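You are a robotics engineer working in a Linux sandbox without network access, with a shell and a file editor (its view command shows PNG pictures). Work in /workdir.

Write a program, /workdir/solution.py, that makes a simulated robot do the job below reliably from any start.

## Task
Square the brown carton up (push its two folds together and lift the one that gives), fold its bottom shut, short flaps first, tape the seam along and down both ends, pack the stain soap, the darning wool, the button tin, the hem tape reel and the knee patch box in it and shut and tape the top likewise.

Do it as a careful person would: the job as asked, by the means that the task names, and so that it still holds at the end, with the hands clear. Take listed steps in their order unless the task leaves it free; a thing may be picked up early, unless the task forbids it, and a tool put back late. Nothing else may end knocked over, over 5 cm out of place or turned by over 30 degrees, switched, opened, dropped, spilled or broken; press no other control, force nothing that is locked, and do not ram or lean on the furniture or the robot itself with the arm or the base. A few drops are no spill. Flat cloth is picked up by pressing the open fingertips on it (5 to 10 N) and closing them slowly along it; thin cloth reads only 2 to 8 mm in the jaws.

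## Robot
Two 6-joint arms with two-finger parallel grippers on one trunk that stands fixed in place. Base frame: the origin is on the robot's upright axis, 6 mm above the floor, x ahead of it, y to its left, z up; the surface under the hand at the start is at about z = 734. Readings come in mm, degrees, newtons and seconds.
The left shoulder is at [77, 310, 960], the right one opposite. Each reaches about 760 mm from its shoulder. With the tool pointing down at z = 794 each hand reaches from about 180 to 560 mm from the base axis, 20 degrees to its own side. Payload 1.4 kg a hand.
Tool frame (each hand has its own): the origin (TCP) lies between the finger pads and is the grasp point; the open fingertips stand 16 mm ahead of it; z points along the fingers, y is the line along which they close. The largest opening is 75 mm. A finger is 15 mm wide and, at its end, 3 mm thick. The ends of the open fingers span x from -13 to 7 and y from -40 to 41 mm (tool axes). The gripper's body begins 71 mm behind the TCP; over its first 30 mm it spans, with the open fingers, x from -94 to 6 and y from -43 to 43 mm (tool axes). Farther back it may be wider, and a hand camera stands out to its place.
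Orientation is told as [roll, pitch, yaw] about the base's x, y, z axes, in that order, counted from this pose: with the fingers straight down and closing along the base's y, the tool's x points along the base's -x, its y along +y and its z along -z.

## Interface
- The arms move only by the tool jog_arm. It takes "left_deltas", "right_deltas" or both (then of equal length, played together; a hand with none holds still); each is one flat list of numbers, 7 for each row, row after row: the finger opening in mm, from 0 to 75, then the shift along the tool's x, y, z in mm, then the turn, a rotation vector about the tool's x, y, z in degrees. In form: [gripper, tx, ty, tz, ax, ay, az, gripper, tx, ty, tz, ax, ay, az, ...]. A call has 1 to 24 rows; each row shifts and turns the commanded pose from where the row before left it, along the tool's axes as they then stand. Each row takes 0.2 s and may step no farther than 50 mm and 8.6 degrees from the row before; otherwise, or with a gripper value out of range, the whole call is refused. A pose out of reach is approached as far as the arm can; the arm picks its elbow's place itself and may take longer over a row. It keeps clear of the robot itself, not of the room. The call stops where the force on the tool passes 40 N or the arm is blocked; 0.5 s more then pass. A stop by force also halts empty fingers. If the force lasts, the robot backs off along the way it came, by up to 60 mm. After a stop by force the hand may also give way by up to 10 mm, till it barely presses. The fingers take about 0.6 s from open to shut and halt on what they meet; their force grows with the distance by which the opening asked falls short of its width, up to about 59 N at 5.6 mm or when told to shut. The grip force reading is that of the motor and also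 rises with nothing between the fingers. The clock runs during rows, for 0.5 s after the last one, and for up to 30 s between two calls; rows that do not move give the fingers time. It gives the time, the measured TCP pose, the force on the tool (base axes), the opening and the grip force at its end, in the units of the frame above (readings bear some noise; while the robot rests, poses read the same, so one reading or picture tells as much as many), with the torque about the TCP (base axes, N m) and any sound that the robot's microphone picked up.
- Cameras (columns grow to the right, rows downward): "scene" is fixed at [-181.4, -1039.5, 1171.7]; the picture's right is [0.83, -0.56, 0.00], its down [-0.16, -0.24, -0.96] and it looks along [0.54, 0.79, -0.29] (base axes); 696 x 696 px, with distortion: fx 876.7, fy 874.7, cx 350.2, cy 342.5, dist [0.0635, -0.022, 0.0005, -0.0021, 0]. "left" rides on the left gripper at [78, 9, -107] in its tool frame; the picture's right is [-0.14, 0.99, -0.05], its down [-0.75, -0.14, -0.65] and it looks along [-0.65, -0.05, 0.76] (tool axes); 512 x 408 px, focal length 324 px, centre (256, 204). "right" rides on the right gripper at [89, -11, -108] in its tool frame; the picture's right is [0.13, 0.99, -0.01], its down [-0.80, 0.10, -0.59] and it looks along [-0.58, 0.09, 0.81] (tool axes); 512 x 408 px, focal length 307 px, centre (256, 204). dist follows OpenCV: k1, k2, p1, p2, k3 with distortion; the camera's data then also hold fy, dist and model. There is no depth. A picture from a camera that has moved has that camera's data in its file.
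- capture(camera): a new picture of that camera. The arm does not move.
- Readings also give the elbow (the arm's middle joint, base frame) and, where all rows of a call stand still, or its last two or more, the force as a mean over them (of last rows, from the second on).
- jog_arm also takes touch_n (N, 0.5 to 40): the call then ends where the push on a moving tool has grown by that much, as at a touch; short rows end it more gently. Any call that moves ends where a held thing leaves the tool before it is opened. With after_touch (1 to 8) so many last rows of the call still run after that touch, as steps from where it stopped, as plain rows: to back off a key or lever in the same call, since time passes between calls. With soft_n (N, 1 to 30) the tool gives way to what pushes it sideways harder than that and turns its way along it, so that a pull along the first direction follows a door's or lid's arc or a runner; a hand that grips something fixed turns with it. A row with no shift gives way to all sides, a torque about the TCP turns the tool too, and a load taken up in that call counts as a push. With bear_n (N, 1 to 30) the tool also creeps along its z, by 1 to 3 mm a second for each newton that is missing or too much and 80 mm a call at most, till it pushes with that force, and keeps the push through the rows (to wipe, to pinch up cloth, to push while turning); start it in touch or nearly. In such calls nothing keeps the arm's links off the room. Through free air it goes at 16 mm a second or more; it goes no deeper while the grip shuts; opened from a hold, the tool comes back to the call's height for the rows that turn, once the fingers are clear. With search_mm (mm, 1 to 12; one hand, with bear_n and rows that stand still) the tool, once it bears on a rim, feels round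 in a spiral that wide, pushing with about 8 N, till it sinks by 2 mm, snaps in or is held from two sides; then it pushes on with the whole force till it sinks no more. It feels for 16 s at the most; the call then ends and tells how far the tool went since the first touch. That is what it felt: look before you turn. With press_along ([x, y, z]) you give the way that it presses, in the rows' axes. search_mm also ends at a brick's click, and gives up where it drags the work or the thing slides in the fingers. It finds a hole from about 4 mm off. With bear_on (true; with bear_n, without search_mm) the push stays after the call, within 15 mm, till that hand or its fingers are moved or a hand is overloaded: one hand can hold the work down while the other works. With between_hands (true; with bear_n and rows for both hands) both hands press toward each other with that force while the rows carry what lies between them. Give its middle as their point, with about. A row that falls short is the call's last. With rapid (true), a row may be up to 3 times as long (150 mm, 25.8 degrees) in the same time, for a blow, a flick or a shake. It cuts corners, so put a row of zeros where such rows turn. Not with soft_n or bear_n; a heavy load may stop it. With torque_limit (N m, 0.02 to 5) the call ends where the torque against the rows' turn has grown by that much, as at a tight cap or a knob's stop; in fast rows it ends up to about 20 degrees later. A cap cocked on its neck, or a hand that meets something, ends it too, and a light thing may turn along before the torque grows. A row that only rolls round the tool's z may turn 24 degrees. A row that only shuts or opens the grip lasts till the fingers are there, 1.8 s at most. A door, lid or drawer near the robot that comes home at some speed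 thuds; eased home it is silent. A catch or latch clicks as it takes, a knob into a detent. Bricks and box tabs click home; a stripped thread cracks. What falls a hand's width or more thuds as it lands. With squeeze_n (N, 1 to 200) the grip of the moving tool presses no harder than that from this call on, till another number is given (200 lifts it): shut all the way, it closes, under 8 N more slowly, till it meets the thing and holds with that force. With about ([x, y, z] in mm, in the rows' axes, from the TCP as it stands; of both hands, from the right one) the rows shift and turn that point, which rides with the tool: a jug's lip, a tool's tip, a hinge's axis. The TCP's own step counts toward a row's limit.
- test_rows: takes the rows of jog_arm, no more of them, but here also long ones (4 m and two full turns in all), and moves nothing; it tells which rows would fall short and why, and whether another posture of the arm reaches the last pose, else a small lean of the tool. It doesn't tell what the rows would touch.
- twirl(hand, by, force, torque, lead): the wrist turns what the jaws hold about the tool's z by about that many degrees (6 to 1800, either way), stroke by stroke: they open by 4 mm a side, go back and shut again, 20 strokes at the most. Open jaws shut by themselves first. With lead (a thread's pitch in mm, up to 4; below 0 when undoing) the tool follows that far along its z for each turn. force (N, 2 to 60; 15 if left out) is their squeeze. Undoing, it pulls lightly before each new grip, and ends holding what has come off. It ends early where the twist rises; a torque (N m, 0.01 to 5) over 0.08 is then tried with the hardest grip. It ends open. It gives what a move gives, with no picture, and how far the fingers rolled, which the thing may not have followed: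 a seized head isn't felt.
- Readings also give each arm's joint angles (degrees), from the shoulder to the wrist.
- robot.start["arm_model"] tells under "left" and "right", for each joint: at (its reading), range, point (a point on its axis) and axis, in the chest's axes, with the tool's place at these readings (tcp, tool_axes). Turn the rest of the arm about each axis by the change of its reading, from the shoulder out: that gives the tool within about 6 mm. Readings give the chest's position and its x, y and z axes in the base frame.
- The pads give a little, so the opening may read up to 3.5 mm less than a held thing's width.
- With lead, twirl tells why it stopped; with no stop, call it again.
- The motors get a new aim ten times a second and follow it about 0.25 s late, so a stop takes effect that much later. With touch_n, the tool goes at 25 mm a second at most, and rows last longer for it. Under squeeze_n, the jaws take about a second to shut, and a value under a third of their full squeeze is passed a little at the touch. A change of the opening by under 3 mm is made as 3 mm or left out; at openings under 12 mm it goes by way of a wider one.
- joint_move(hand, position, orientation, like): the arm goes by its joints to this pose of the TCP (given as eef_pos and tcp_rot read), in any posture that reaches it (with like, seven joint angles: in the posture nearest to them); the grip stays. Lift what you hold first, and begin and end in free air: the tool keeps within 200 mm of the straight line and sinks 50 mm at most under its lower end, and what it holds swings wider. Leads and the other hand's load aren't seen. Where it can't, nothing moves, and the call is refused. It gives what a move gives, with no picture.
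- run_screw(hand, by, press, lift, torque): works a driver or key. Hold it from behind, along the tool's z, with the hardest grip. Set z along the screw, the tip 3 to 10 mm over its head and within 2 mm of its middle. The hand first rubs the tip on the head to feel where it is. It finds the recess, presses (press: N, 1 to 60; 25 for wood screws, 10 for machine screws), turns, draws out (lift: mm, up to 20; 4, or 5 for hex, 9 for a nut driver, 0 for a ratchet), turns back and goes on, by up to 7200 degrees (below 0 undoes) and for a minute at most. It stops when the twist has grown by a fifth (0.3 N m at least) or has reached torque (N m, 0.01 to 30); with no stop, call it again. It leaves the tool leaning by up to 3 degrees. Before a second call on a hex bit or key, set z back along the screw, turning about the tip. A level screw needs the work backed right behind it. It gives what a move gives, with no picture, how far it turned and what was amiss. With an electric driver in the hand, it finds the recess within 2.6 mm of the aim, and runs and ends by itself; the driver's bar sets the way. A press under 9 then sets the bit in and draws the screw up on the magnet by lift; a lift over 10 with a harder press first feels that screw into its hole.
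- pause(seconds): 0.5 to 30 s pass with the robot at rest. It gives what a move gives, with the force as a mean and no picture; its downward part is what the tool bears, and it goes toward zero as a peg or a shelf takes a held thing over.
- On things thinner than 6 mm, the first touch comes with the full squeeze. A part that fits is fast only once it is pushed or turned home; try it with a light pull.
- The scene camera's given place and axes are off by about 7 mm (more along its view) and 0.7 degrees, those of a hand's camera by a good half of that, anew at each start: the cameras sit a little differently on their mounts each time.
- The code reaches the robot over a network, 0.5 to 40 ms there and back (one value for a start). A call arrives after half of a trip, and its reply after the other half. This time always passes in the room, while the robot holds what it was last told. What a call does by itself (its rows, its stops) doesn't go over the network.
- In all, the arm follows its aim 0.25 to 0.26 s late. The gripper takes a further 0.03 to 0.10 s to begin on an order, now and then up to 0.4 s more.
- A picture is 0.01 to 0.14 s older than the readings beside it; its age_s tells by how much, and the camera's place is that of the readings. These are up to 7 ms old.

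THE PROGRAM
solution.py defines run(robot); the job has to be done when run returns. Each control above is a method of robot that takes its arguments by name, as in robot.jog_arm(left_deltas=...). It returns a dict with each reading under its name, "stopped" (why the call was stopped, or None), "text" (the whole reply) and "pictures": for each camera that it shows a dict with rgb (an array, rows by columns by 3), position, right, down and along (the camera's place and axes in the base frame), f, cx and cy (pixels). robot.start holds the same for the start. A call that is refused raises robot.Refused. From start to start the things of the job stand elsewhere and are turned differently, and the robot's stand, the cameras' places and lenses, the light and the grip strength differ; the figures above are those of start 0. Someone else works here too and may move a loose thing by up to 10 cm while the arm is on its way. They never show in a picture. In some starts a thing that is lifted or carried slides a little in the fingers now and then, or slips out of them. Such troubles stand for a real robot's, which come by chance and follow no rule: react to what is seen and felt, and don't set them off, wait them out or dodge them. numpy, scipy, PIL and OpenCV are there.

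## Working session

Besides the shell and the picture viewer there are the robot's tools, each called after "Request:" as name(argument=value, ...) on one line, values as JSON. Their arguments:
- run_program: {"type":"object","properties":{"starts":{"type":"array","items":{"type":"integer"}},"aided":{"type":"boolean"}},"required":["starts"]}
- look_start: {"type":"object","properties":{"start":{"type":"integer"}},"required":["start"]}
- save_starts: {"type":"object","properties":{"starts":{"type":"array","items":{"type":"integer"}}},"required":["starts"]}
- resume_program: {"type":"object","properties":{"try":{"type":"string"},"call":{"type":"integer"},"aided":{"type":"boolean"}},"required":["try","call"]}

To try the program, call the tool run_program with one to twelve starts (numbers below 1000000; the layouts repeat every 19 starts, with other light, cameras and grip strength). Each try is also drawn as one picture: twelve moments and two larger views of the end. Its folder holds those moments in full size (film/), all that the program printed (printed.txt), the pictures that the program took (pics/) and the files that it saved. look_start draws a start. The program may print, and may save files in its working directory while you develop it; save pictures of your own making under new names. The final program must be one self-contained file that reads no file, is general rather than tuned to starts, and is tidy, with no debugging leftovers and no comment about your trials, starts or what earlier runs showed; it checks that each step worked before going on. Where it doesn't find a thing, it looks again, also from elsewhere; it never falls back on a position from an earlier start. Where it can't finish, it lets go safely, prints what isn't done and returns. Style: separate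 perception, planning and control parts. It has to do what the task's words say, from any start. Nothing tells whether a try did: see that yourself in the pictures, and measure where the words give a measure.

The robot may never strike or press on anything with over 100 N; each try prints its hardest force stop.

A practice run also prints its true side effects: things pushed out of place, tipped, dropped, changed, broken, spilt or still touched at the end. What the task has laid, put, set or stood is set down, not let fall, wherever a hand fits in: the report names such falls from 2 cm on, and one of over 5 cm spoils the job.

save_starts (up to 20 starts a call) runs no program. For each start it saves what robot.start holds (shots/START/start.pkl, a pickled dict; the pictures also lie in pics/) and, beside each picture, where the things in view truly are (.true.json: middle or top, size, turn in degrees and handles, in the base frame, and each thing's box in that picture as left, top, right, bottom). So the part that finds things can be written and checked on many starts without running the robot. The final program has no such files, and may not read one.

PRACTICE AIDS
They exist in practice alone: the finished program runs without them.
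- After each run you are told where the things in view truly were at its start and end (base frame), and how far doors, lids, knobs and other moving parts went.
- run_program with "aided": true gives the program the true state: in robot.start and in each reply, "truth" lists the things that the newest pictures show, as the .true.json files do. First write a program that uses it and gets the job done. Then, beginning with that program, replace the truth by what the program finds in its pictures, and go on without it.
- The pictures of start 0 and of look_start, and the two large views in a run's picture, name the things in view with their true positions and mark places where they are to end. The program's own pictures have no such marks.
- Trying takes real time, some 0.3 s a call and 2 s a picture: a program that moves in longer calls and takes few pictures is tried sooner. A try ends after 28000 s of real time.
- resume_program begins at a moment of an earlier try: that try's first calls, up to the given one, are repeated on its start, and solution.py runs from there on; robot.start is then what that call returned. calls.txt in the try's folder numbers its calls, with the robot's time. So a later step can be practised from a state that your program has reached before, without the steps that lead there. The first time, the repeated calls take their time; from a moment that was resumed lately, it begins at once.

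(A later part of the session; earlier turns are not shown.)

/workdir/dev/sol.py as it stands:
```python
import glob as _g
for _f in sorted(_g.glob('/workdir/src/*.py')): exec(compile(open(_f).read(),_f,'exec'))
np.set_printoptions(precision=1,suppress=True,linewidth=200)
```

```bash
cd /workdir; cat src/70_control.py src/75_bench.py
```

```text
# ============================================================== control: arms

def told_pose(picture):
    return frame(picture['position'], picture['along'], picture['right'])


class Arm:
    """One soft arm: its calibration, where it is meant to be and what was last commanded."""

    def __init__(self, hand, reading):
        self.hand = hand
        SHOULDER[hand], ZERO[hand] = MOUNTED[hand], np.zeros(6)
        self.sag = np.zeros(6)          # lag of the joints that is left over in free air
        self.opening = 75.0
        self.push = np.zeros(3)         # force that the tool is to exert at its working point
        self.point = TIP
        self.held = None                # the thing that it carries, in the tool frame
        self.weight = 0.0
        self.pinching = False
        self.note(reading)
        self.restart(self.read_pose)
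        self.told_mount = self.mount = inv(self.read_pose) @ told_pose(reading['pictures'][hand])

    def note(self, reading):
        side = 1 if self.hand == 'right' else -1
        q = reading[f'{self.hand}_joint angles']
        self.read = vec(side * q[0], q[1], q[3] - 90, q[4], side * (90 - q[5]), side * q[6])
        roll, pitch, yaw = reading[f'{self.hand}_tcp_rot']
        self.read_pose = (shift(reading[f'{self.hand}_eef_pos']) @ turn('z', yaw) @ turn('y', pitch)
                          @ turn('x', roll) @ turn('y', 180))
        self.gap = reading[f'{self.hand}_opening']
        self.told = dict(position=place(self.read_pose).tolist(), orientation=[roll, pitch, yaw], like=list(q))

    @property
    def lag(self):
        return told_joints(self.hand, self.command) - self.read

    @property
    def joints(self):
        return true_joints(self.hand, self.read, self.lag)

    @property
    def pose(self):
        return forward(self.hand, self.joints)

    @property
    def force(self):
        """Force exerted at the working point, from the joints' lag."""
        poses = chain(self.hand, self.read)
        doubt = FRICTION + DRAG * np.abs(gravity(poses))
        per_newton = levers(poses, apply(poses[6], self.point)) / (STIFFNESS * doubt)[:, None]
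        return np.linalg.lstsq(per_newton, (self.lag - self.slack - self.sag) / doubt, rcond=None)[0]

    @property
    def emptied(self):
        """Whether the fingers have shut where the held thing was."""
        return self.held is not None and self.gap < self.held.width - 8

    @property
    def load(self):
        """The held thing in the base frame."""
        return self.held.moved(self.pose @ self.held.pose)

    @property
    def tip(self):
        return apply(self.pose, self.point)

    @property
    def miss(self):
        """What the working point lacks of its aim."""
        return apply(self.aim, self.point) - self.tip

    def spring(self, way):
        """The force that moves the working point this way against the arm's softness."""
        lever = levers(chain(self.hand, self.joints), self.tip)
        return np.linalg.solve(lever.T @ (lever * np.radians(1000) / STIFFNESS[:, None]), way)

    def balls(self, opening):
        own = hand_balls(self.hand, opening)
        return own if self.held is None else np.r_[own, self.held.balls()]

    def correct(self, errors):
        q = inverse(self.hand, self.aim)
        SHOULDER[self.hand], ZERO[self.hand] = MOUNTED[self.hand] + shoulder_error(errors), errors[:6]
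        self.aim, self.mount = forward(self.hand, q), remount(self.mount, errors)

    def learn_sag(self):
        if self.held is None and not self.push.any():
            self.sag = self.sag + .1 * np.clip(self.lag - self.slack - self.sag, -.5, .5)

    def row(self, aim, opening, push):
        """The row that brings the tool to aim, leading it by friction, load and the wanted push."""
        q = inverse(self.hand, aim)
        poses = chain(self.hand, q)
        torque = levers(poses, apply(aim, self.point)) @ push
        if self.held is not None:
            torque += levers(poses, place(aim @ self.held.pose)) @ Z * self.weight
        friction = FRICTION + DRAG * np.abs(gravity(poses) - torque)
        self.slack = np.clip(self.slack + 3 * (q - inverse(self.hand, self.aim)), -friction, friction)
        lead = self.slack + self.sag + torque / STIFFNESS
        motors = 2 * q - true_joints(self.hand, q, lead) + lead
        command = told_tool(self.hand, np.clip(motors, LOWEST + .5, HIGHEST - .5))
        step = inv(self.command) @ command
        step = between(np.eye(4), step, 1 / max(1, norm(place(step)) / 49, norm(rotvec_of(step)) / 8.4))
        self.aim, self.opening, self.push, self.command = aim, opening, push, self.command @ step
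        return [float(x) for x in (opening, *place(step), *rotvec_of(step))]

    def restart_aim(self):
        """Take the place where the tool is for its aim."""
        self.aim, self.push = self.pose, at_most(self.force, 10)

    def restart(self, command):
        self.command, self.slack, self.push = command, np.zeros(6), np.zeros(3)
        self.aim = self.pose


Move = namedtuple('Move', 'poses opening push', defaults=(None, None, None))


class Motion:
    """Plays tool paths on the robot."""

    def __init__(self, robot):
        self.robot = robot
        self.arms = {hand: Arm(hand, robot.start) for hand in HANDS}
        self.heard = ''
        for hand in HANDS:
            self.restart(hand)

    def restart(self, hand):
        """Rows count from a command that cannot be read, so set it to the pose in which the arm stands."""
        arm = self.arms[hand]
        command = arm.read_pose
        with suppress(self.robot.Refused):
            self.note(self.robot.joint_move(hand=hand, **arm.told))
        arm.restart(command)

    def note(self, reply):
        self.heard += reply['text'].partition('heard')[2]
        for arm in self.arms.values():
            arm.note(reply)

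    def wait(self, seconds):
        self.note(self.robot.pause(seconds=seconds))

    def play(self, moves, pace=10, rows=1, rest=0, **options):
        """Lead each hand through its Move's poses, pace mm a row, in at least so many rows a stretch."""
        tracks = {}
        stretches = max(1 if m.poses is None else len(np.reshape(m.poses, (-1, 4, 4))) for m in moves.values())
        for hand, move in moves.items():
            arm = self.arms[hand]
            now = (arm.aim, arm.opening, arm.push)
            tracks[hand] = [np.concatenate([[old], np.broadcast_to(old if new is None else new, (stretches, *np.shape(old)))])
                            for old, new in zip(now, move)]
        steps = []
        for k in range(stretches):
            changes = [inv(poses[k]) @ poses[k + 1] for poses, _, _ in tracks.values()]
            count = int(np.ceil(max(rows, *(max(norm(place(c)) / pace, norm(rotvec_of(c)) / min(pace / 3, 5.5))
                                            for c in changes))))
            for s in np.arange(1, count + 1) / count:
                steps.append({hand: (between(poses[k], poses[k + 1], s), (1 - s) * gaps[k] + s * gaps[k + 1],
                                     (1 - s) * pushes[k] + s * pushes[k + 1])
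                              for hand, (poses, gaps, pushes) in tracks.items()})
        for hand in moves:
            if joint_room(inverse(hand, np.array([step[hand][0] for step in steps]))).min() < -2:
                raise Trouble(f'the {hand} arm cannot reach')
        steps += steps[-1:] * rest
        for first in range(0, len(steps), 24):
            self.send({hand: [x for step in steps[first:first + 24] for x in self.arms[hand].row(*step[hand])]
                       for hand in moves}, options)

    def send(self, rows, options):
        try:
            reply = self.robot.jog_arm(**options, **{f'{hand}_deltas': rows[hand] for hand in rows})
            self.note(reply)
            hindrance = reply['stopped'] or 'out of reach' * ('out of reach' in reply['text'])
        except self.robot.Refused as refusal:
            hindrance = refusal
        if hindrance:
            for hand in HANDS:
                self.restart(hand)
            raise Trouble(f'a move was cut short ({hindrance})')
        if any(arm.emptied for arm in self.arms.values()):
            raise Trouble('a thing slipped out of the fingers')

    def other_arm(self, hand):
        other = self.arms[OTHER[hand]]
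        return arm_balls(other.hand, other.joints, other.balls(other.gap))

    def view(self, hand):
        arm = self.arms[hand]
        picture = self.robot.capture(camera=hand)['pictures'][hand]
        q = true_joints(hand, told_joints(hand, told_pose(picture) @ inv(arm.told_mount)), arm.lag)
        return View(hand, np.uint8(picture['rgb']), picture['f'], vec(picture['cx'], picture['cy']) - .5,
                    q, arm.mount, arm.gap, forward(hand, q) @ arm.mount, self.other_arm(hand))

    def travel(self, space, goal, opening=None):
        """Go through free air to a tool pose."""
        hand = space.hand
        pace = 20 if self.arms[hand].held else 32
        corners = free_path(space, inverse(hand, self.arms[hand].aim), inverse(hand, goal))
        way = []
        for a, b in zip(corners, corners[1:]):
            fine = forward(hand, np.linspace(a, b, 11))
            changes = inv(fine[:-1]) @ fine[1:]
            count = int(10.5 * max(norm(place(changes)).max(), 6 * norm(rotvec_of(changes)).max()) / pace) + 4
            speed = np.minimum(np.minimum(np.arange(count), np.arange(count)[::-1]) + 1, 4)
            way += [a + s * (b - a) for s in np.cumsum(speed) / speed.sum()]
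        self.play({hand: Move(forward(hand, np.array(way)), opening)}, pace=40, rest=1)
        self.arms[hand].learn_sag()
# ============================================================== control: getting about and looking

VANTAGES = ({'left': (115, 40, 500), 'right': (-135, 48, 420)}, {'left': (140, 55, 420), 'right': (-175, 55, 420)},
            {'left': (90, 35, 420), 'right': (-100, 45, 420)})


class Moved(Trouble):
    """A thing is no longer where a move was planned for."""


class Bench(Motion):
    """Moves the arms round what is known of the scene, and looks to keep that knowledge fresh."""

    def __init__(self, robot):
        super().__init__(robot)
        self.left, self.right = self.arms.values()
        self.scene = None
        self.at_work = ()
        self.wary = True

    def space(self, hand, opening=None):
        arm = self.arms[hand]
        if self.scene is None:
            return replace(unseen_space(hand), other=self.other_arm(hand))
        blocks = self.scene.blocks(arm.held and arm.held.name) + self.scene.carton.blocks()
        return Space(hand, arm.balls(arm.gap if opening is None else opening), self.scene.floor, blocks,
                     self.other_arm(hand))

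    def make_room(self, hand, poses, margin):
        """Park the other arm if it is idle and in the way of these poses."""
        other = self.arms[OTHER[hand]]
        space, q = replace(self.space(hand), floor=0, blocks=[]), inverse(hand, poses)
        in_the_way = np.any(space.clearance(q) < np.minimum(replace(space, other=None).clearance(q), margin))
        if in_the_way and other.hand not in self.at_work and not other.push.any():
            self.park(other.hand)

    def move(self, hand, poses=None, opening=None, push=None, **timing):
        if poses is not None:
            self.make_room(hand, poses, 18)
        self.play({hand: Move(poses, opening, push)}, **timing)

    def go(self, hand, goal, opening=None):
        self.make_room(hand, goal, 25)
        self.travel(self.space(hand, opening), goal, opening)

    def park(self, hand):
        self.travel(self.space(hand), forward(hand, PARKED[hand]))

    def back_off(self):
        """Stop pushing, let go of the carton and draw the hands out of whatever they are in."""
        self.at_work = HANDS
        for hand, arm in self.arms.items():
            arm.point = TIP
            if arm.emptied:
                self.scene.things[arm.held.name] = self.scene.resting(arm.load)
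                arm.held, arm.weight = None, 0
            if norm(arm.miss) > 12:
                arm.restart_aim()
            with suppress(Trouble):
                if arm.pinching or arm.push.any():
                    self.move(hand, opening=30 if arm.pinching else None, push=0 * Z, rows=4)
                arm.pinching = False
                if self.space(hand).clearance(arm.joints) < 10:
                    direction = Z if arm.held else unit(.3 * Z - axis(arm.aim, 'z'))
                    self.move(hand, way_out(self.space(hand), arm.aim, direction, (20, 20, 20))[1:], pace=14)
        self.at_work = ()

    def survey(self):
        """Look at the table from many postures, to calibrate the arms and to find everything."""
        views = []
        for seed in range(3):
            for hand, arm in self.arms.items():
                self.park(OTHER[hand])
                for pose in survey_postures(self.space(hand), arm.mount, arm.joints, 14, seed):
                    self.go(hand, pose, 75)
                    views.append(self.view(hand))
            errors = calibrate(views)
            self.scene = errors and find_scene([view.corrected(errors[view.hand]) for view in views])
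            if self.scene:
                for hand, arm in self.arms.items():
                    arm.correct(errors[hand])
                return
        raise Trouble('the things of the job were not found')

    def look(self, hand, target, azimuth, elevation, distance):
        """A picture of the target; a hand that is well placed for it stays where it is."""
        arm = self.arms[hand]
        space = replace(self.space(hand, 75), other=None)
        pose = plan_look(space, arm.mount, target, azimuth, elevation, distance, arm.aim)
        if pose is not arm.aim:
            self.go(hand, pose, None if arm.held else 75)
        return self.view(hand)

    def watch(self):
        """Come clear of the carton and find it anew with both cameras."""
        guesses = self.scene.doubts or [self.scene.carton]
        target, views = place(guesses[0].pose), []
        self.back_off()
        for vantage in VANTAGES:
            views += [self.look(hand, target, *vantage[hand]) for hand in HANDS]
            found = find_carton(views, self.scene, guesses)
            if found:
                self.scene.carton, self.scene.doubts = found, []
                return found
        raise Trouble('the carton was not found')

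    def locate(self, name):
        """Find a thing anew; a camera goes from place to place till it shows it."""
        thing, views = self.scene.things[name], []
        steeper, reach = (22, 32) if self.scene.holds(thing) else (0, 125)
        hand = 'left' if thing.pose[1, 3] > -100 else 'right'
        bearing = atan2(*(SHOULDER[hand] - place(thing.pose))[1::-1])
        for turned, elevation, distance in ((0, 65, 300), (40, 55, 380), (-40, 55, 380)):
            views.append(self.look(hand, place(thing.pose), bearing + turned, elevation + steeper, distance))
            found = find_thing(views, self.scene, thing, reach)
            if found:
                self.scene.things[name] = found
                return found
        raise Trouble(f'the {name} was not found')

    def glance(self, body, *hands):
        """See that a body is still there; a glance that a full look has just proved wrong is not heeded again."""
        wary, self.wary = self.wary, True
        carried = [block for arm in self.arms.values() if arm.held for block in arm.load.blocks()]
        if wary and not still_there([self.view(hand) for hand in hands], self.scene, body, carried):
            self.wary = apart(body, self.watch() if body.name == CARTON else self.locate(body.name)) > 9
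            raise Moved(f'the {body.name} may have moved')

    def check_grip(self, arm):
        """See whether what a hand holds has slid in its fingers."""
        seen = find_held([self.view(arm.hand)], arm.load)
        if seen:
            arm.held = seen.moved(inv(arm.pose) @ seen.pose)

    def approach(self, expected, **goals):
        """Bring hands to poses and openings beside the carton, and see that it is still there."""
        for hand, (pose, opening) in goals.items():
            self.go(hand, pose, opening)
            self.at_work += (hand,)
        self.glance(self.scene.carton, *HANDS)
        self.scene.doubts = [expected, self.scene.carton]

    def pinch(self, hand):
        self.arms[hand].pinching = True
        self.move(hand, opening=0, rows=4, rest=2, squeeze_n=200)
        if not 1 < self.arms[hand].gap < 12:
            raise Trouble('the fingers missed the flap')

    def unpinch(self, hand, opening):
        self.move(hand, opening=opening, rows=2, rest=1)
        self.arms[hand].pinching = False

    def pursue(self, act, *details):
        """Begin a move anew as long as what it is aimed at turns out to have moved."""
        for _ in range(4):
            with suppress(Moved):
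                return act(self, *details)
        raise Trouble('things keep moving')

    def attempt(self, act, *details):
        """Try a move on the carton and look at what came of it; tells whether the move ran to its end."""
        ended = False
        try:
            self.pursue(act, *details)
            ended = True
        except Trouble as trouble:
            print(f'Setback: {trouble}.')
        self.watch()
        return ended

    def until(self, done, act, *details, tries=3):
        """Repeat a move till the carton is seen to be as wanted."""
        for _ in range(tries):
            if not done(self.scene.carton):
                self.attempt(act, *details)
        if not done(self.scene.carton):
            raise Trouble(f"could not {act.__name__.replace('_', ' ')}")
```

```bash
cd /workdir; cat dev/seg; cat dev/use; cat dev/build; ls runs* 2>/dev/null | tail -12; ls
```

```text
#!/bin/bash
# dev/seg run start from to
awk -v a=$3 -v b=$4 '{n=($1=="MARK"||$1=="#")?$2:($1+0>0?$1:n)} n>=a && n<=b' /workdir/runs/$1_start$2/log.txt | cut -c1-${5:-170}
#!/bin/bash
# dev/use "until='3step', real='all'"   (resume state is found by the hands' places)
printf "import sys; sys.path.insert(0,'/workdir/dev')\nimport lab\ndef run(robot): lab.run(robot,%s)\n" "$1" > /workdir/solution.py
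#!/bin/bash
# concatenates src into solution.py (or $1)
cd /workdir; python3 - "$@" <<'P'
import glob,sys
open((sys.argv[1:]+['solution.py'])[0],'w').write('\n\n'.join(open(f).read().strip('\n')+'\n' for f in sorted(glob.glob('src/*.py'))))
P
068_start28
069_start28
070_start28
071_start28
072_start36
072_start37
072_start38
072_start39
072_start40
072_start41
072_start42
072_start43
dev
log.txt
old
pics
runs
shots
solution.py
src
start0
view
```

```bash
cd /workdir; cat dev/lab.py
```

```text
"""dev harness: truth-backed finders, logs, dumps, marks for resuming, dry runs"""
import glob,sys,os,pickle,json,time,traceback,copy
import sol
from sol import *
def I(v): return '['+' '.join('%d'%x for x in np.round(np.ravel(v)))+']'
WALLS=('right','back','left','front')
TRUE={GUN:'red tape gun',TRAY:'goods board'}
def true_carton(T,seen,flipped=False):
    g=lambda n:seen.get(n,{}).get('now',0)
    th=[T[n]['now'] if n!='back wall' else 180-T[n]['now'] for n in('right wall','left wall','back wall') if n in T] or [g('right wall')]
    c=Carton(np.eye(4),float(np.mean(th)),tuple(g(w+' bottom flap') for w in WALLS),tuple(g(w+' top flap') for w in WALLS));A=[];B=[]
    for k,w in enumerate(WALLS):
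        n='brown carton' if k==3 else w+' wall'
        if n in T: A.append(place(c.wall(k)));B.append(T[n]['centre'])
        for lo,e in enumerate((' bottom flap',' top flap')):
            if w+e in T: A+=[place(c.flap(k,None,lo)),place(c.flap_block(k,None,lo).pose)];B+=[T[w+e]['pivot'],T[w+e]['centre']]
    if len(A)<4: return None if T is seen else true_carton(seen,seen,flipped)
    A,B=np.array(A),np.array(B);R=spin(Rotation.align_vectors(B-B.mean(0),A-A.mean(0))[0].as_rotvec(degrees=True));c=replace(c,pose=shift(B.mean(0))@R@shift(-A.mean(0)))
    return c.other_end() if flipped else c
def half_turned(c):
    r=lambda a:(a[2],a[3],a[0],a[1]);return Carton(c.pose@turn('z',180),c.corner,r(c.upper),r(c.lower))
def like(c,g):
    if c is None: return None
    return max((c,half_turned(c),c.other_end(),half_turned(c.other_end())),key=lambda o:np.trace((inv(g.pose)@o.pose)[:3,:3])-np.abs(np.r_[o.lower]-g.lower).sum()/60)
def true_thing(T,name,guess=None):
    t=T.get(TRUE.get(name,name))
    if t is None: return None
    yaw=t['yaw']+(90 if t['size'][1]>t['size'][0]+5 else 0)
    if guess is None or t['tilt']<2: 
        if guess is not None and name!=GUN: yaw=heading(guess.pose)+wrap(yaw-heading(guess.pose),180)*(not SHAPES[name][0].drum)
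        return Thing(name,shift(t['centre'])@turn('z',yaw))
    G=guess.pose
    if name!=GUN: return Thing(name,shift(t['centre']-place(G))@G)
    from scipy.optimize import least_squares
    def res(x):
        P=G@shift(x[:3])@spin(x[3:]);return np.r_[place(P)-t['centre'],apply(P,HANDLE)-t['handles'][0],wrap(heading(P)-t['yaw'])*norm(P[:2,0]),acos(P[2,2])-t['tilt'],x[3:]*.02]
    x=least_squares(res,np.zeros(6)).x;return Thing(name,G@shift(x[:3])@spin(x[3:]))
def cs(c): return 'none' if c is None else 'C%s y%.0f t%.0f sq%.0f u%s'%(I(place(c.pose)),heading(c.pose),acos(c.pose[2,2]),c.corner,I(c.upper))+(' l'+I(c.lower) if np.abs(wrap(np.r_[c.lower],90)).max()>3 else '')
def ts(t): return 'none' if t is None else '%s y%.0f'%(I(place(t.pose)),heading(t.pose))
class Spy:
    def __init__(s,robot,P): s.rb=robot;s.start=robot.start;s.r=dict(robot.start);s.n=0;s.Refused=getattr(robot,'Refused',KeyError);s.seen={};s.T={};s.P=P;s.up(s.r)
    def up(s,r):
        if 'truth' in r: s.T={t['name'].replace('brown carton ',''):t for t in r['truth']};s.seen.update(s.T)
    def __getattr__(s,name):
        def f(**k):
            r=getattr(s.rb,name)(**k);s.n+=1;s.r.update(r);s.up(r)
            ex=[l for l in r['text'].split('\n') if l and not l.startswith(('time','left_','right_','chest','left joints allow','right joints allow','taken','stops so far'))]
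            if ex: s.P('  #',s.n,ex)
            return r
        return f
class Stop(BaseException): pass
FINDERS=('find_scene','find_carton','find_thing','find_held','still_there')
def run(robot,real=(),resume=None,until=None,calls=10**6,snap=True,first=None):
    dry=isinstance(robot,Dry);f=robot.out if dry else open('log.txt','w');t0=time.time()
    lagf=None if dry else open('lag.txt','w')
    def P(*a): print(*a,file=f,flush=True)
    spy=Spy(robot,P);aided='truth' in robot.start;state=dict(step=0);real=FINDERS if real=='all' else real
    def say(*a):
        P('!!',*a)
        if not dry: print(spy.n,*a)
    sol.print=say
    if not dry and robot.start.get('time',9)>1:
        S=robot.start
        def far(p):
            A=pickle.load(open(p,'rb'))['bench']['arms'];return sum(norm(place(A[h].read_pose)-S[h+'_eef_pos']) if h+'_eef_pos' in S else norm(place(A[h].read_pose@A[h].told_mount)-S['pictures'][h]['position']) if h in S['pictures'] else 0 for h in HANDS)
        resume=min(glob.glob('/workdir/runs/%s*/s_*.pkl'%(resume or '')),key=far);P('resumed',resume,far(resume))
        st=pickle.load(open(resume,'rb'));bench=Bench.__new__(Bench);bench.__dict__.update(st['bench'],robot=spy,at_work=(),wary=True);spy.n=st['n'];spy.seen={**st['seen'],**spy.seen};state=st['state']
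        for h,a in bench.arms.items():
            if 'cal' in st: SHOULDER[h],ZERO[h]=st['cal'][0][h],st['cal'][1][h]
            else: ZERO[h],a.sag=a.zero,np.zeros(6)
    else: bench=Bench(spy)
    def tc(g=None):
        g=g or (bench.scene and bench.scene.carton)
        if dry and g: return replace(g,taped=g.shut)
        c=true_carton(spy.T,spy.seen) if aided and not dry else None
        return like(c,g) if g else c
    def t_scene(views):
        if dry: return robot.scene
        things={n:true_thing(spy.seen,n) for n in SHAPES}
        return Scene(float(spy.seen['brown carton']['foot_top_z'][0]),true_carton(spy.seen,spy.seen),things) if all(things.values()) else None
    def t_thing(views,scene,g,*a): return g if dry else true_thing(spy.seen,g.name,g)
    def t_still(views,scene,body,*a):
        t=tc() if isinstance(body,Carton) else t_thing(views,scene,body);return norm(place(t.pose)-place(body.pose))<6
    truth=dict(find_scene=t_scene,find_carton=lambda v,s,g:tc(g[0]),find_thing=t_thing,find_held=lambda v,g:t_thing(v,0,g),still_there=t_still)
    def finder(name):
        own=ORIG.get(name)
        def g(*a):
            t=truth[name](*a) if aided else None;c0=time.process_time()
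            for v in a[0]: v.__dict__.pop('edges',0)
            if not dry: pickle.dump((a,t),open('d_%04d_%s.pkl'%(spy.n,name),'wb'))
            r=own(*a) if name in real else t
            sh=lambda x:cs(x) if isinstance(x,Carton) else ts(x) if isinstance(x,Thing) else '%.1f %s %s'%(x.floor,cs(x.carton),[ts(q) for q in x.things.values()]) if isinstance(x,Scene) else x
            P(spy.n,'==',name,sh(r),*(['(%.1fs)'%(time.process_time()-c0)] if name in real else []),*(['\n      true',sh(t)] if name in real and aided else []),*(['was',ts(a[1])] if name=='find_held' else []));return r
        return g
    for name in FINDERS: setattr(sol,name,finder(name))
    def cal(views):
        if dry: return {h:robot.rng.normal(size=15)*USUAL_ERRORS*(robot.k>18) for h in HANDS}
        pickle.dump(views,open('d_%04d_calibrate.pkl'%spy.n,'wb'));e=ORIG['calibrate'](views);P('cal',e);return e
    sol.calibrate=cal
    def take_(b,thing,pick):
        if dry: robot.width[pick.hand]=thing.width
        return ORIG['take'](b,thing,pick)
    sol.take=take_
    def mark(tag):
        P('MARK',spy.n,tag,'sim %.0f real %.0f'%(spy.r.get('time',0),time.time()-t0))
        if not dry: pickle.dump(dict(bench={k:v for k,v in bench.__dict__.items() if k!='robot' and not callable(v)},n=spy.n,seen=spy.seen,state=state,cal=(dict(SHOULDER),dict(ZERO))),open('s_%04d.pkl'%spy.n,'wb'))
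        else: pickle.dump(bench.scene,open('/workdir/view/dry/%s_%d.pkl'%(robot.k,spy.n),'wb'))
        if spy.n>calls or until and (until==tag or until=='%d%s'%(state['step'],tag)): raise Stop
    def play(moves,**k):
        fr=sys._getframe(1)
        while fr.f_code.co_name in('move','push','hold','travel'): fr=fr.f_back
        try: Motion.play(bench,moves,**k)
        finally:
            o=[spy.n,'%s:%d'%(fr.f_code.co_name[:8],fr.f_lineno)]
            if aided and not dry and bench.scene:
                c=cs(tc((bench.scene.doubts+[None])[0]))
                if c!=state.get('c'): o.append(c)
                state['c']=c
            for h in moves:
                a=bench.arms[h]
                if not dry: print(spy.n,int(h=='right'),int(fr.f_code.co_name in('go','park')),a.weight,*np.round(np.r_[a.read,a.lag,a.slack,a.push],3),file=lagf,flush=True)
                o+=[h[0].upper()+I(a.tip)]+(['q'+I(inverse(h,a.aim))] if dry else ['m'+I(a.miss),'F'+I(a.force),'g%.0f'%a.gap])
                if a.held and aided and not dry:
                    g=a.held.moved(a.pose@a.held.pose);t=true_thing(spy.T,g.name,g)
                    if t: o.append('held'+I(place(t.pose)-place(g.pose)))
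            P(*o)
    bench.play=play
    def attempt(act,*d): mark(act.__name__);return Bench.attempt(bench,act,*d)
    bench.attempt=attempt
    def pack_(b,name): mark(name);return ORIG['pack'](b,name)
    sol.pack=pack_
    def stepper(k,fn):
        def g(b): state['step']=k;mark('step');fn(b)
        return g
    sol.STEPS=[(w,stepper(k,fn)) for k,(w,fn) in enumerate(ORIG['STEPS'])][state['step']:];sol.Bench=lambda r:bench
    try:
        if first: exec(open('/workdir/dev/'+first).read() if first.endswith('.py') else first,dict(vars(sol),b=bench,bench=bench,Stop=Stop,P=P,spy=spy,mark=mark,I=I))
        sol.run(spy)
    except Stop: P('stopped')
    except Exception: P(traceback.format_exc());print(traceback.format_exc()[-600:])
    sol.Bench=Bench;P('END',spy.n,'sim %.0f real %.0f cpu %.0f'%(spy.r.get('time',0),time.time()-t0,time.process_time()))
ORIG=dict(vars(sol))
def why(space,tools):
    """which limit binds at each pose"""
    for T in np.reshape(tools,(-1,4,4)):
        q=inverse(space.hand,T);c,r=arm_balls(space.hand,q,space.carried);B=BODY+space.blocks;D=np.array([(block_distance(c,[b])-r).reshape(-1,len(r)).min(0) for b in B]);i,j=np.unravel_index(D.argmin(),D.shape)
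        print(space.hand[0],I(place(T)),'q',I(q),'room %.0f floor %.0f block %.0f (#%d %s ball %s) all %.0f'%(joint_room(q),(c[:,2]-r).min()-space.floor,D.min(),i,B[i].paint,I(space.carried[j]) if j<len(space.carried) else j-len(space.carried),space.clearance(q)))
def verbose():
    def settle(score,spread,start,what,at_least=-6,**k):
        x,best=best_of(score,spread,np.array(start,float),**k);print(what,x,'%.1f'%best);e=Space.ease
        def ease(s,t,enough=15): why(s,t);return e(s,t,enough)
        Space.ease=ease;score(x[None]);Space.ease=e;return x
    sol.settle=settle
class Dry:
    def __init__(s,k,out):
        s.out=out;s.k=k;s.rng=np.random.default_rng(k);k%=19;s.start=pickle.load(open(f'/workdir/shots/{k}/start.pkl','rb'));T={}
        for c in['scene','left','right']:
            for t in json.load(open(f'/workdir/shots/{k}/pics/000_{c}.true.json'))['things']: T.setdefault(t['name'].replace('brown carton ',''),t)
        fs=[g for g in glob.glob('/workdir/runs/*/d_*_find_scene.pkl') if int(g.split('start')[1].split('/')[0])%19==k];fs=[t for t in(pickle.load(open(g,'rb'))[1] for g in fs[:3]) if t]
        if fs: s.scene=Scene(fs[0].floor,fs[0].carton,fs[0].things)
        else:
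            c=true_carton(T,T);z=round(c.left_fold[2,3]);th={n:true_thing(T,n) for n in SHAPES};p=np.mean([T[n]['centre'] for n in GOODS if n in T],0);g=apply(c.left_fold,(530,0,29));print('missing',[n for n in th if not th[n]],file=out)
            th[GUN]=th[GUN] or Thing(GUN,shift(np.clip(g[0]-40,400,510),*g[1:])@turn('z',-15));th[TRAY]=th[TRAY] or Thing(TRAY,shift(*p[:2],z+3))
            s.scene=Scene(z,c,{n:t or Thing(n,shift(p+(0,120,0))) for n,t in th.items()})
        s.start['truth']=list(T.values());s.a={h:Arm(h,s.start) for h in HANDS};s.c={h:s.a[h].command for h in HANDS};s.r=dict(s.start);s.width=dict(left=3,right=3)
    def reply(s,**k):
        r=s.r;r.update(text='taken heard snap',stopped=None,pictures={});r['time']+=.5+.2*max(len(k.get(h+'_deltas',[])) for h in HANDS)/7
        for h in HANDS:
            for d in np.reshape(k.get(h+'_deltas',[]),(-1,7)):
                assert 0<=d[0]<=75 and np.isfinite(d).all(),d
                s.c[h]=T=s.c[h]@shift(d[1:4])@spin(d[4:]);a=told_joints(h,T);g=1 if h=='right' else -1
                if d[0]>r[h+'_opening']+1 and r[h+'_opening']==s.width[h]: s.width[h]=3
                r[h+'_opening']=max(d[0],s.width[h])
                r[h+'_eef_pos']=list(place(T));r[h+'_tcp_rot']=list(Rotation.from_matrix((T@turn('y',180))[:3,:3]).as_euler('xyz',degrees=True));r[h+'_joint angles']=[g*a[0],a[1],0,a[2]+90,a[3],90-g*a[4],g*a[5]]
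            C=s.c[h]@s.a[h].told_mount;r['pictures'][h]=dict(s.start['pictures'][h],position=place(C),along=axis(C,'z'),right=axis(C,'x'))
        return r
    jog_arm=pause=capture=joint_move=reply
if __name__=='__main__':
    os.makedirs('/workdir/view/dry',exist_ok=True);row=Arm.row;sol.FRICTION=sol.FRICTION*1e-3;sol.DRAG=sol.DRAG*0
    def free(s,aim,opening,push): s.weight=0;return row(s,aim,opening,0*push)
    Arm.row=free
    for k in sys.argv[1:]:
        t=time.time();fn='/workdir/view/dry/%s.txt'%k;run(Dry(int(k),open(fn,'w')));L=open(fn).read().split('\n');bad=[l[3:] for l in L if l.startswith('!!')]
        print(k,L[-2],'%.0fs'%(time.time()-t),[b[-70:] for b in dict.fromkeys(bad)],flush=True)
```

```bash
cd /workdir; for s in 36 37 38 39 40 41 42 43; do echo "== $s"; grep -E "pin_the|lift_the:(2[0-9]|3[0-9])" runs/072_start$s/log.txt | head -0; grep -E "^[0-9]+ (pin_the|lift_the)" runs/072_start$s/log.txt | head -7 | sed 's/C\[.*u\[[^]]*\]//' | cut -c1-150; done
```

```text
== 36
70 lift_the:29  L[321 -299 733] m[2 -4 -2] F[2 -3 -4] g0 R[390 -552 729] m[2 -2 0] F[0 0 -2] g70
71 pin_the_:12 L[330 -297 734] m[-1 -5 6] F[-1 1 1] g0
72 pin_the_:13 L[331 -301 737] m[11 1 7] F[1 0 0] g0
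73 pin_the_:14  L[329 -299 732] m[14 -1 4] F[1 1 -3] g0
74 pin_the_:16 L[329 -299 732] m[13 -1 5] F[1 0 -12] g0
75 lift_the:33  R[387 -536 731] m[3 0 -2] F[0 1 -2] g70
76 lift_the:34  L[328 -300 732] m[14 0 4] F[1 -2 -12] g0 R[388 -522 729] m[2 -11 -1] F[-1 4 -2] g70
== 37
71 lift_the:29 L[289 -286 730] m[0 0 0] F[0 0 0] g0 R[327 -550 733] m[0 0 0] F[0 0 -1] g70
86 lift_the:29  L[292 -286 730] m[0 0 -1] F[0 0 0] g0 R[327 -551 731] m[0 0 0] F[0 0 -1] g70
101 lift_the:29  L[291 -287 729] m[0 0 0] F[0 0 0] g0 R[326 -551 732] m[0 0 0] F[0 0 -1] g70
116 lift_the:29  L[292 -286 730] m[0 0 0] F[0 0 0] g0 R[325 -549 731] m[0 0 0] F[0 0 -1] g70
131 lift_the:29  L[291 -287 730] m[0 0 0] F[0 0 0] g0 R[328 -552 731] m[0 0 0] F[0 0 -1] g70
146 lift_the:29  L[291 -288 730] m[0 0 -1] F[0 -1 -1] g0 R[328 -551 732] m[0 0 0] F[0 0 -1] g70
161 lift_the:29  L[291 -286 730] m[0 0 0] F[0 0 0] g0 R[326 -551 732] m[0 0 0] F[0 0 -1] g70
== 38
70 lift_the:29 L[365 -188 729] m[2 -5 1] F[2 -3 -4] g0 R[479 -428 730] m[1 -1 -3] F[0 0 -4] g70
71 pin_the_:12 L[373 -192 734] m[1 1 2] F[0 0 0] g0
72 pin_the_:13  L[381 -188 733] m[4 0 4] F[0 0 0] g0
73 pin_the_:14 L[380 -189 732] m[6 2 0] F[1 0 -4] g0
74 pin_the_:16 L[378 -190 731] m[8 3 2] F[1 0 -13] g0
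75 lift_the:33  R[477 -413 731] m[-2 2 -4] F[0 1 -2] g70
76 lift_the:34 L[378 -190 731] m[7 3 2] F[2 -3 -13] g0 R[477 -411 731] m[-3 3 -3] F[-2 6 -3] g70
== 39
71 lift_the:29 L[310 -121 737] m[7 -4 2] F[2 -3 -5] g0 R[235 -375 744] m[-2 2 -4] F[0 1 -3] g70
72 pin_the_:12 L[322 -127 744] m[2 -1 2] F[0 -1 0] g0
73 pin_the_:13 L[334 -134 748] m[1 0 0] F[1 -1 -1] g0
74 pin_the_:14 L[337 -138 749] m[-2 4 -7] F[1 -1 -6] g0
75 pin_the_:18 L[316 -124 752] m[2 -2 2] F[1 -2 -1] g0
76 pin_the_:12 L[325 -125 744] m[-2 -3 1] F[0 -1 -1] g0
77 pin_the_:13  L[332 -131 742] m[3 -3 3] F[1 -2 -1] g0
== 40
70 lift_the:29 L[349 -160 739] m[3 -4 1] F[2 -4 -5] g0 R[322 -427 738] m[3 3 2] F[0 0 -1] g70
71 pin_the_:12 L[357 -165 745] m[1 0 2] F[0 0 0] g0
72 pin_the_:13  L[371 -169 750] m[0 1 -1] F[0 -1 -1] g0
73 pin_the_:14 L[371 -172 750] m[0 4 -6] F[0 0 -5] g0
74 pin_the_:18 L[352 -161 752] m[0 -3 4] F[0 0 0] g0
75 pin_the_:12 L[361 -165 747] m[-2 -1 -1] F[0 0 0] g0
76 pin_the_:13  L[367 -169 743] m[4 0 1] F[0 0 0] g0
== 41
68 lift_the:29 L[276 -208 744] m[3 -6 3] F[2 -5 -6] g0 R[270 -479 749] m[0 4 -1] F[0 1 -4] g70
69 pin_the_:12 L[285 -216 754] m[1 1 -1] F[0 1 1] g0
70 pin_the_:13  L[296 -217 749] m[3 0 3] F[-1 3 3] g0
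71 pin_the_:14 L[295 -218 748] m[4 0 0] F[1 0 -4] g0
72 pin_the_:16 L[293 -218 748] m[6 1 1] F[0 0 -12] g0
73 lift_the:33 R[274 -458 750] m[-1 2 1] F[0 1 -1] g70
74 lift_the:34 L[292 -219 747] m[7 1 1] F[0 -3 -13] g0 R[274 -458 749] m[0 5 2] F[1 6 -2] g70
== 42
68 lift_the:29 L[372 -34 731] m[8 -6 2] F[4 -5 -7] g0 R[371 -300 730] m[4 -2 1] F[0 -1 -1] g70
69 pin_the_:12 L[386 -42 740] m[1 0 -2] F[1 -1 -1] g0
70 pin_the_:13  L[396 -42 735] m[4 -2 1] F[2 -2 -2] g0
71 pin_the_:14 L[395 -43 734] m[4 -1 0] F[2 -3 -7] g0
72 pin_the_:16 L[393 -44 733] m[6 0 1] F[2 -2 -16] g0
73 lift_the:33 R[371 -298 731] m[7 15 -1] F[2 7 -10] g70
76 lift_the:34  L[395 -43 734] m[0 0 0] F[0 0 0] g0 R[376 -282 731] m[0 0 0] F[0 0 0] g70
== 43
193 lift_the:29 L[321 -112 730] m[5 -2 1] F[2 -3 -4] g0 R[330 -377 729] m[-1 1 1] F[0 0 -2] g70
194 pin_the_:12  L[334 -114 736] m[-1 -1 3] F[0 1 0] g0
195 pin_the_:13  L[347 -119 742] m[0 2 -1] F[0 1 0] g0
196 pin_the_:14 L[349 -123 741] m[-3 6 -6] F[-1 2 -3] g0
197 pin_the_:18 L[325 -117 744] m[2 3 3] F[-2 5 5] g0
198 pin_the_:12 L[335 -116 736] m[-2 0 0] F[-1 1 1] g0
199 pin_the_:13  L[346 -116 735] m[0 -1 2] F[-1 1 1] g0
```

```bash
cd /workdir; dev/seg 072 36 120 145 190; echo; grep -n "MARK" runs/072_start38/log.txt | head -5; 
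```

```text
120 == find_carton C[483 -317 757] y-96 t89 sq21 u[0 0 0 0] (0.9s) 
      true C[487 -313 762] y-96 t90 sq20 u[1 -1 0 0]
MARK 120 open_the_carton sim 252 real 312
122 go:44 R[466 -484 810] m[0 -1 0] F[0 0 1] g45
123 go:44 L[505 -119 753] m[0 -1 4] F[-1 1 2] g0
125 == still_there True (0.2s) 
      true False
126 push_the:64 C[487 -313 761] y-96 t90 sq19 u[1 -1 0 0] L[501 -116 735] m[4 -4 -9] F[3 -2 -6] g0 R[467 -462 786] m[1 0 2] F[0 0 0] g45
127 push_the:65 C[489 -303 760] y-97 t90 sq18 u[1 -1 0 0] L[501 -117 736] m[2 -18 -9] F[2 -6 -6] g0 R[465 -440 785] m[4 -7 3] F[1 0 3] g45
128 push_the:71 C[489 -299 767] y-97 t90 sq25 u[1 -1 0 0] L[500 -118 736] m[3 -17 -10] F[3 -9 -7] g0 R[466 -432 800] m[5 -9 2] F[1 3 3] g45
129 push_the:71 C[490 -294 776] y-97 t90 sq32 u[1 -1 0 0] L[499 -118 735] m[4 -17 -8] F[4 -13 -7] g0 R[468 -422 818] m[4 -10 0] F[1 5 2] g46
130 push_the:71 C[509 -307 797] y-96 t91 sq54 u[1 -1 0 1] L[514 -148 736] m[-15 -1 -9] F[2 -9 -3] g0 R[488 -417 857] m[-4 -2 -8] F[0 4 -2] g46
131 push_the:71 C[512 -304 802] y-95 t90 sq61 u[1 -1 0 1] L[514 -151 737] m[-18 -8 -10] F[1 -9 -3] g0 R[495 -406 867] m[-3 1 -1] F[0 4 -3] g46
132 push_the:71 C[510 -300 810] y-92 t90 sq75 u[1 -1 0 1] L[506 -164 736] m[-12 -6 -9] F[4 -12 -7] g0 R[497 -388 881] m[1 -1 -4] F[0 3 -3] g46
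133 push_the:71 C[510 -292 812] y-92 t90 sq85 u[1 -1 0 1] L[503 -169 735] m[-12 -11 -8] F[7 -16 -9] g0 R[499 -369 885] m[2 0 -3] F[0 3 -5] g46
134 push_the:71 C[502 -294 822] y-87 t90 sq128 u[1 -1 0 1] L[491 -215 772] m[-1 30 -45] F[5 -10 -4] g0 R[495 -334 875] m[6 -10 6] F[0 0 -2] g45
!! Setback: the folds did not give.
135 back_off:61 C[503 -294 820] y-88 t90 sq128 u[1 -1 0 1] L[493 -212 771] m[-2 -3 1] F[2 -3 -2] g0
136 back_off:65 C[498 -290 803] y-84 t90 sq117 u[1 -1 0 1] L[468 -170 807] m[0 -1 0] F[0 0 0] g0
137 back_off:61 C[498 -290 803] y-84 t90 sq118 u[1 -1 0 1] R[499 -357 865] m[0 0 1] F[0 0 0] g45
138 back_off:65 C[508 -330 807] y-83 t90 sq72 u[1 -1 0 1] R[500 -366 930] m[-1 3 -3] F[0 1 -2] g45
140 go:44 C[508 -331 807] y-82 t90 sq71 u[1 -1 0 1] L[362 -69 1026] m[-1 -3 2] F[-1 1 2] g74
143 go:44 R[345 -446 974] m[0 1 1] F[2 0 -1] g75
144 == find_carton C[505 -333 802] y-82 t89 sq71 u[0 -1 0 0] (0.8s) 
      true C[508 -331 807] y-82 t90 sq71 u[1 -1 0 1]
MARK 144 open_the_carton sim 300 real 371

1:MARK 2 step sim 2 real 1
47:MARK 64 step sim 132 real 168
48:MARK 64 open_the_carton sim 132 real 168
75:MARK 93 open_the_carton sim 207 real 253
103:MARK 121 stand_the_carton_up sim 260 real 325
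```

```bash
cd /workdir; cp -r src old/src_ctx11; grep -h "out of reach" runs/0[67]*/log.txt | grep '#' | cut -c1-260 | sort | uniq -c | sort -rn | head -8; grep -l "out of reach" runs/0[67]*/log.txt; cat src/50_paths.py
```

```text
      1   # 99 ["left hand out of reach, approached as far as the arm can: row 6 (row 6: the arm would meet the robot's body; short by 4.0 mm and 0.0 degrees)"]
      1   # 84 ["left hand out of reach, approached as far as the arm can: row 6 (row 6: the arm would meet the robot's body; short by 5.0 mm and 0.0 degrees)"]
      1   # 771 ['left hand out of reach, approached as far as the arm can: row 3 (row 3: the arm would meet the other arm; short by 9.0 mm and 1.0 degrees)']
      1   # 69 ["left hand out of reach, approached as far as the arm can: row 6 (row 6: the arm would meet the robot's body; short by 7.0 mm and 1.0 degrees)"]
      1   # 585 ["left hand out of reach, approached as far as the arm can: row 1 (row 1: the arm can't take that pose from this posture; short by 10.0 mm and 1.0 degrees)"]
      1   # 159 ["left hand out of reach, approached as far as the arm can: row 6 (row 6: the arm would meet the robot's body; short by 4.0 mm and 0.0 degrees)"]
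      1   # 144 ["left hand out of reach, approached as far as the arm can: row 6 (row 6: the arm would meet the robot's body; short by 4.0 mm and 0.0 degrees)"]
      1   # 129 ["left hand out of reach, approached as far as the arm can: row 6 (row 6: the arm would meet the robot's body; short by 6.0 mm and 0.0 degrees)"]
runs/067_start26/log.txt
runs/067_start30/log.txt
runs/072_start37/log.txt
# ============================================================== planning: free paths

@dataclass
class Space:
    """What one arm has to keep clear of."""
    hand: str
    carried: np.ndarray
    floor: float
    blocks: list
    other: tuple = None

    def besides(self, blocks):
        return replace(self, blocks=self.blocks + blocks)

    def clearance(self, q):
        centres, radii = arm_balls(self.hand, q, self.carried)
        gap = np.minimum(centres[..., 2] - self.floor, block_distance(centres, BODY + self.blocks))
        if self.other is not None:
            there, size = self.other
            squares = (centres**2).sum(-1)[..., None] + (there**2).sum(-1)[..., None, :]
            apart = np.sqrt(np.abs(squares - 2 * centres @ np.swapaxes(there, -1, -2))) - size
            gap = np.minimum(gap, apart.min(-1) - 30)
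        wrist_ahead = 264 * sin(q[..., 1]) + 252 * cos(q[..., 1] + q[..., 2] - 14) + 74 * cos(q[..., 1:4].sum(-1))
        return np.minimum((gap - radii).min(-1), wrist_ahead - 40)

    def ease(self, tools, enough=15):
        """The lesser of the joints' room (degrees) and the clearance (mm) at each tool pose."""
        q = inverse(self.hand, tools)
        return np.minimum(np.minimum(joint_room(q) - 3, self.clearance(q)), enough)

    def least(self, *tools, enough=12):
        """For each trial, along the first axis, the least ease of all its poses."""
        return np.min([self.ease(poses, enough).reshape(len(poses), -1).min(1) for poses in tools], 0)


def free_path(space, start, goal, wanted=25):
    """Joint angles at the corners of a clear path, by two growing trees."""
    reach = vec(8, 8, 7, 5, 4, 3)
    ends = space.clearance(np.array([start, goal])) - 2

    def clear(a, b):
        q = np.linspace(a, b, int(norm((b - a) * reach) / 10) + 2)
        need = np.minimum(ends[0] + .12 * norm((q - start) * reach), ends[1] + .12 * norm((q - goal) * reach))
        return (space.clearance(q) >= np.minimum(need, wanted)).all()

    def straighten(path):
        kept, k = [path[0]], 0
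        while k < len(path) - 1:
            k = next((j for j in range(len(path) - 1, k + 1, -1) if clear(path[k], path[j])), k + 1)
            kept.append(path[k])
        return kept

    if clear(start, goal):
        return [start, goal]
    rng = np.random.default_rng(0)
    trees = ([[start]], [[goal]])
    for k in range(600):
        target = start + rng.random() * (goal - start) + rng.normal(size=6) * min(8 + k / 4, 45)
        target = np.clip(target, LOWEST + 6, HIGHEST - 6)
        branch = min(trees[k % 2], key=lambda b: norm((b[-1] - target) * reach))
        step = target - branch[-1]
        new = branch[-1] + step * min(1, rng.uniform(40, 200) / norm(step * reach))
        if not clear(branch[-1], new):
            continue
        trees[k % 2].append(branch + [new])
        facing = min(trees[1 - k % 2], key=lambda b: norm((b[-1] - new) * reach))
        if clear(new, facing[-1]):
            path = straighten(branch + [new] + facing[::-1])
            path = [q for a, b in zip(path, path[1:]) for q in np.linspace(a, b, 4, endpoint=False)] + path[-1:]
            return straighten(path[::-1])[::1 if k % 2 else -1]
    if wanted > 10:
        return free_path(space, start, goal, wanted / 2)
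    raise Trouble(f'the {space.hand} arm has no clear way')
```

```bash
cd /workdir; cat src/40_finding.py
```

```text
# ============================================================== perception: finding things

def palette_of(views, carton):
    """Each camera's white and its tint of the table, as told by the flat carton's colour."""
    palette = {}
    on_card = apply(carton.left_fold, list(product(range(30, 350, 20), range(-100, 101, 20), [10])))
    beside = apply(carton.left_fold, list(product(range(30, 400, 10), (-160, -145, 145, 160), [0])))
    for hand in HANDS:
        card, table = (np.nanmedian([view.colours(spots) for view in views if view.hand == hand], (0, 1))
                       for spots in (on_card, beside))
        white = card * (1.13, 1.36, 1.83)
        palette[hand] = Light(white, tint_of(table / white))
    return palette


def find_flat(views, body, heights, reach, turns):
    """Find a flat body by its edges: roughly as seen from overhead at some heights, then exactly in the views."""
    match, top, found = Match(views, body), corners_of(body.blocks())[:, 2].max(), []
    for height in heights:
        overhead = Match([Overhead(views, height)], body)
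        for peak in overhead.sweep(body.moved(shift(0, 0, height - top) @ body.pose), reach, 10, turns, 3):
            found.append(overhead.refine(partial(nudged, peak), (10, 10, .1, .1, .1, 5), (3, 2, 2)))
    body = match.refine(partial(nudged, match.best(found, 3)), (20, 20, 10, .5, .5, 8))
    return body if match.confirms(body) else None


def best_views(views, middle, count):
    """The views that show the most of the table about a point."""
    spots = middle + list(product(range(-140, 141, 35), range(-100, 101, 25), [0]))
    return sorted(views, key=lambda view: -np.isfinite(view.colours(spots)).sum()
                  * unit(place(view.pose) - middle)[2])[:count]


def find_scene(views):
    """The flat carton, the tray to its left with the goods on it, and the gun to its right; None if one is missing."""
    flat = Carton(np.eye(4)).lying(shift(470, 25, 0) @ turn('z', -90), 2)
    carton = find_flat(views, flat, TABLE_AT_MOST - vec(12, 21, 30), (150, 250), np.arange(-44, 45, 4))
    if not carton:
        return None
    floor, fold = carton.pose[2, 3] - flat.pose[2, 3], carton.left_fold[1, 3]
    tray = find_flat(views, Thing(TRAY, shift(460, fold + 160, 0)), [floor + 6], 130, np.arange(-90, 90, 4))
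    if not tray:
        return None
    scene = Scene(floor, carton, {TRAY: tray}, palette_of(views, carton))
    for guess in [Thing(GUN, shift(460, fold - 520, 0))] + [Thing(name, tray.pose) for name in GOODS]:
        guess = scene.resting(guess)
        scene.things[guess.name] = find_thing(best_views(views, place(guess.pose), 5), scene, guess, 160)
        if not scene.things[guess.name]:
            return None
    return scene


def set_down(carton, floor):
    """The carton on the table, on the side that is nearest to facing it."""
    sides = [axis(carton.pose, 'z'), axis(carton.wall(0), 'y'), axis(carton.wall(1), 'y')]
    up = max((side * np.sign(side[2]) for side in sides), key=lambda side: side[2])
    carton = nudged(carton, np.r_[0 * Z, np.degrees(np.cross(up, Z))])
    return carton.moved(shift(0, 0, floor - corners_of(carton.blocks())[:, 2].min()) @ carton.pose)


def sheared(carton, corner):
    return carton.lying(carton.left_fold, corner) if carton.pose[2, 1] > .9 else replace(carton, corner=corner)


def shows_tape(view, light, carton):
    """Whether the seam is of a deeper orange than the flaps beside it, nearly all the way."""
    on, off = (tint_of(view.colours(apply(carton.lid, vec(np.arange(-100, 101, 10)[:, None], np.r_[ys, -ys], 0)))
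                       / light.white).mean(1) @ (1, .3) for ys in (np.arange(6, 13), np.arange(45, 59, 2)))
    return carton.pose[2, 2] > .9 and (on > off + 12).sum() > 4 + 3 * (on <= off + 12).sum()


def fit_carton(match, guess):
    """Search the carton's place, the angle of its walls and of each flap by turns, then refine them together."""
    def scan(build, values, blur):
        return build(values[match.score(build(values), blur).argmax()])

    def reshaped(carton, blur):
        if carton.pose[2, 1] > .9:
            return scan(partial(sheared, carton), np.arange(2., 105, 2), blur)
        for k in LONG + SHORT if free_flaps else ():
            angles = np.arange(-12., 96 if k in LONG else 115, 3)
            scores = match.score(carton.folded([k], angles), blur) - 2 * np.minimum(np.abs(angles - guess.upper[k]), 25)
            carton = carton.folded([k], angles[scores.argmax()])
        return carton

    def refined(carton, blurs):
        def build(x):
            return replace(nudged(sheared(carton, carton.corner + x[..., 6]), x), upper=tuple((carton.upper + x[..., 7:]).T))
        return match.refine(build, [20, 20, 2, .4, .4, 8, 5] + [4 if free_flaps else .5] * 4, blurs)

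    free_flaps = guess.pose[2, 2] > .9 and not guess.shut
    peaks = match.sweep(guess, 130, 16, np.arange(-32, 33, 8), 6, 2)
    carton = match.best([refined(reshaped(peak, 4), (7, 6, 5, 4, 3, 3)) for peak in [guess] + peaks])
    return refined(reshaped(carton, 2), (3, 2, 2, 1.5, 1.5))


def find_carton(views, scene, guesses):
    match = Match(views, guesses[0], scene.palette, scene.screens())
    fits = [fit_carton(match, set_down(replace(guess, taped=False), scene.floor)) for guess in guesses]
    taped = [replace(fit, taped=True) for fit in fits
             if fit.shut and any(shows_tape(view, scene.palette[view.hand], fit) for view in views)]
    carton = match.best(list(filter(match.confirms, taped)) or fits)
    return carton if match.confirms(carton) else None


def find_thing(views, scene, guess, reach):
    match, guess = Match(views, guess, scene.palette, scene.screens(guess.name)), scene.resting(guess)
    if guess.name == GUN:
        peaks = match.sweep(guess, reach, 10, np.arange(-48, 49, 6), 4)
    else:
        peaks = match.sweep(guess, reach, 8, [0] if guess.round else np.arange(-90, 90, 12), 4)
    thing = match.best([match.refine(partial(nudged, scene.resting(peak)), (10, 10, 1.5, .4, .4, 8))
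                        for peak in [guess] + peaks])
    return thing if match.confirms(thing) else None


def find_held(views, guess):
    """Between the fingers, a thing can only slide and turn in the plane of the pads."""
    def slid(x):
        return guess.moved(guess.pose @ shift(guess.handle + x[..., :3]) @ turn('y', x[..., 3]) @ shift(-guess.handle))

    match, spread = Match(views, guess), vec(6, 1.5, 5, 5)
    first = best_of(lambda x: match.score(slid(x), 3) - 8 * ((x / spread)**2).sum(1), spread, rounds=4, count=200)[0]
    found = match.refine(lambda x: slid(first + x), spread / 2, (4, 3, 3, 2, 2))
    return found if match.confirms(found) else None


def apart(one, other):
    return norm(corners_of(one.blocks()) - corners_of(other.blocks())).mean()


def still_there(views, scene, body, carried=()):
    """Whether the pictures do not speak against the body's being where it is believed to be."""
    match = Match(views, body, scene.palette, [*scene.screens(body.name), *carried])
    found = match.refine(partial(nudged, body), (6, 6, 2, .5, .5, 3), (9, 8, 7, 6, 5, 4, 3, 3))
    hit, length = np.ravel(match.tally(found, 3))[:2]
    return apart(found, body) < 9 and hit > .6 * length - 50
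```

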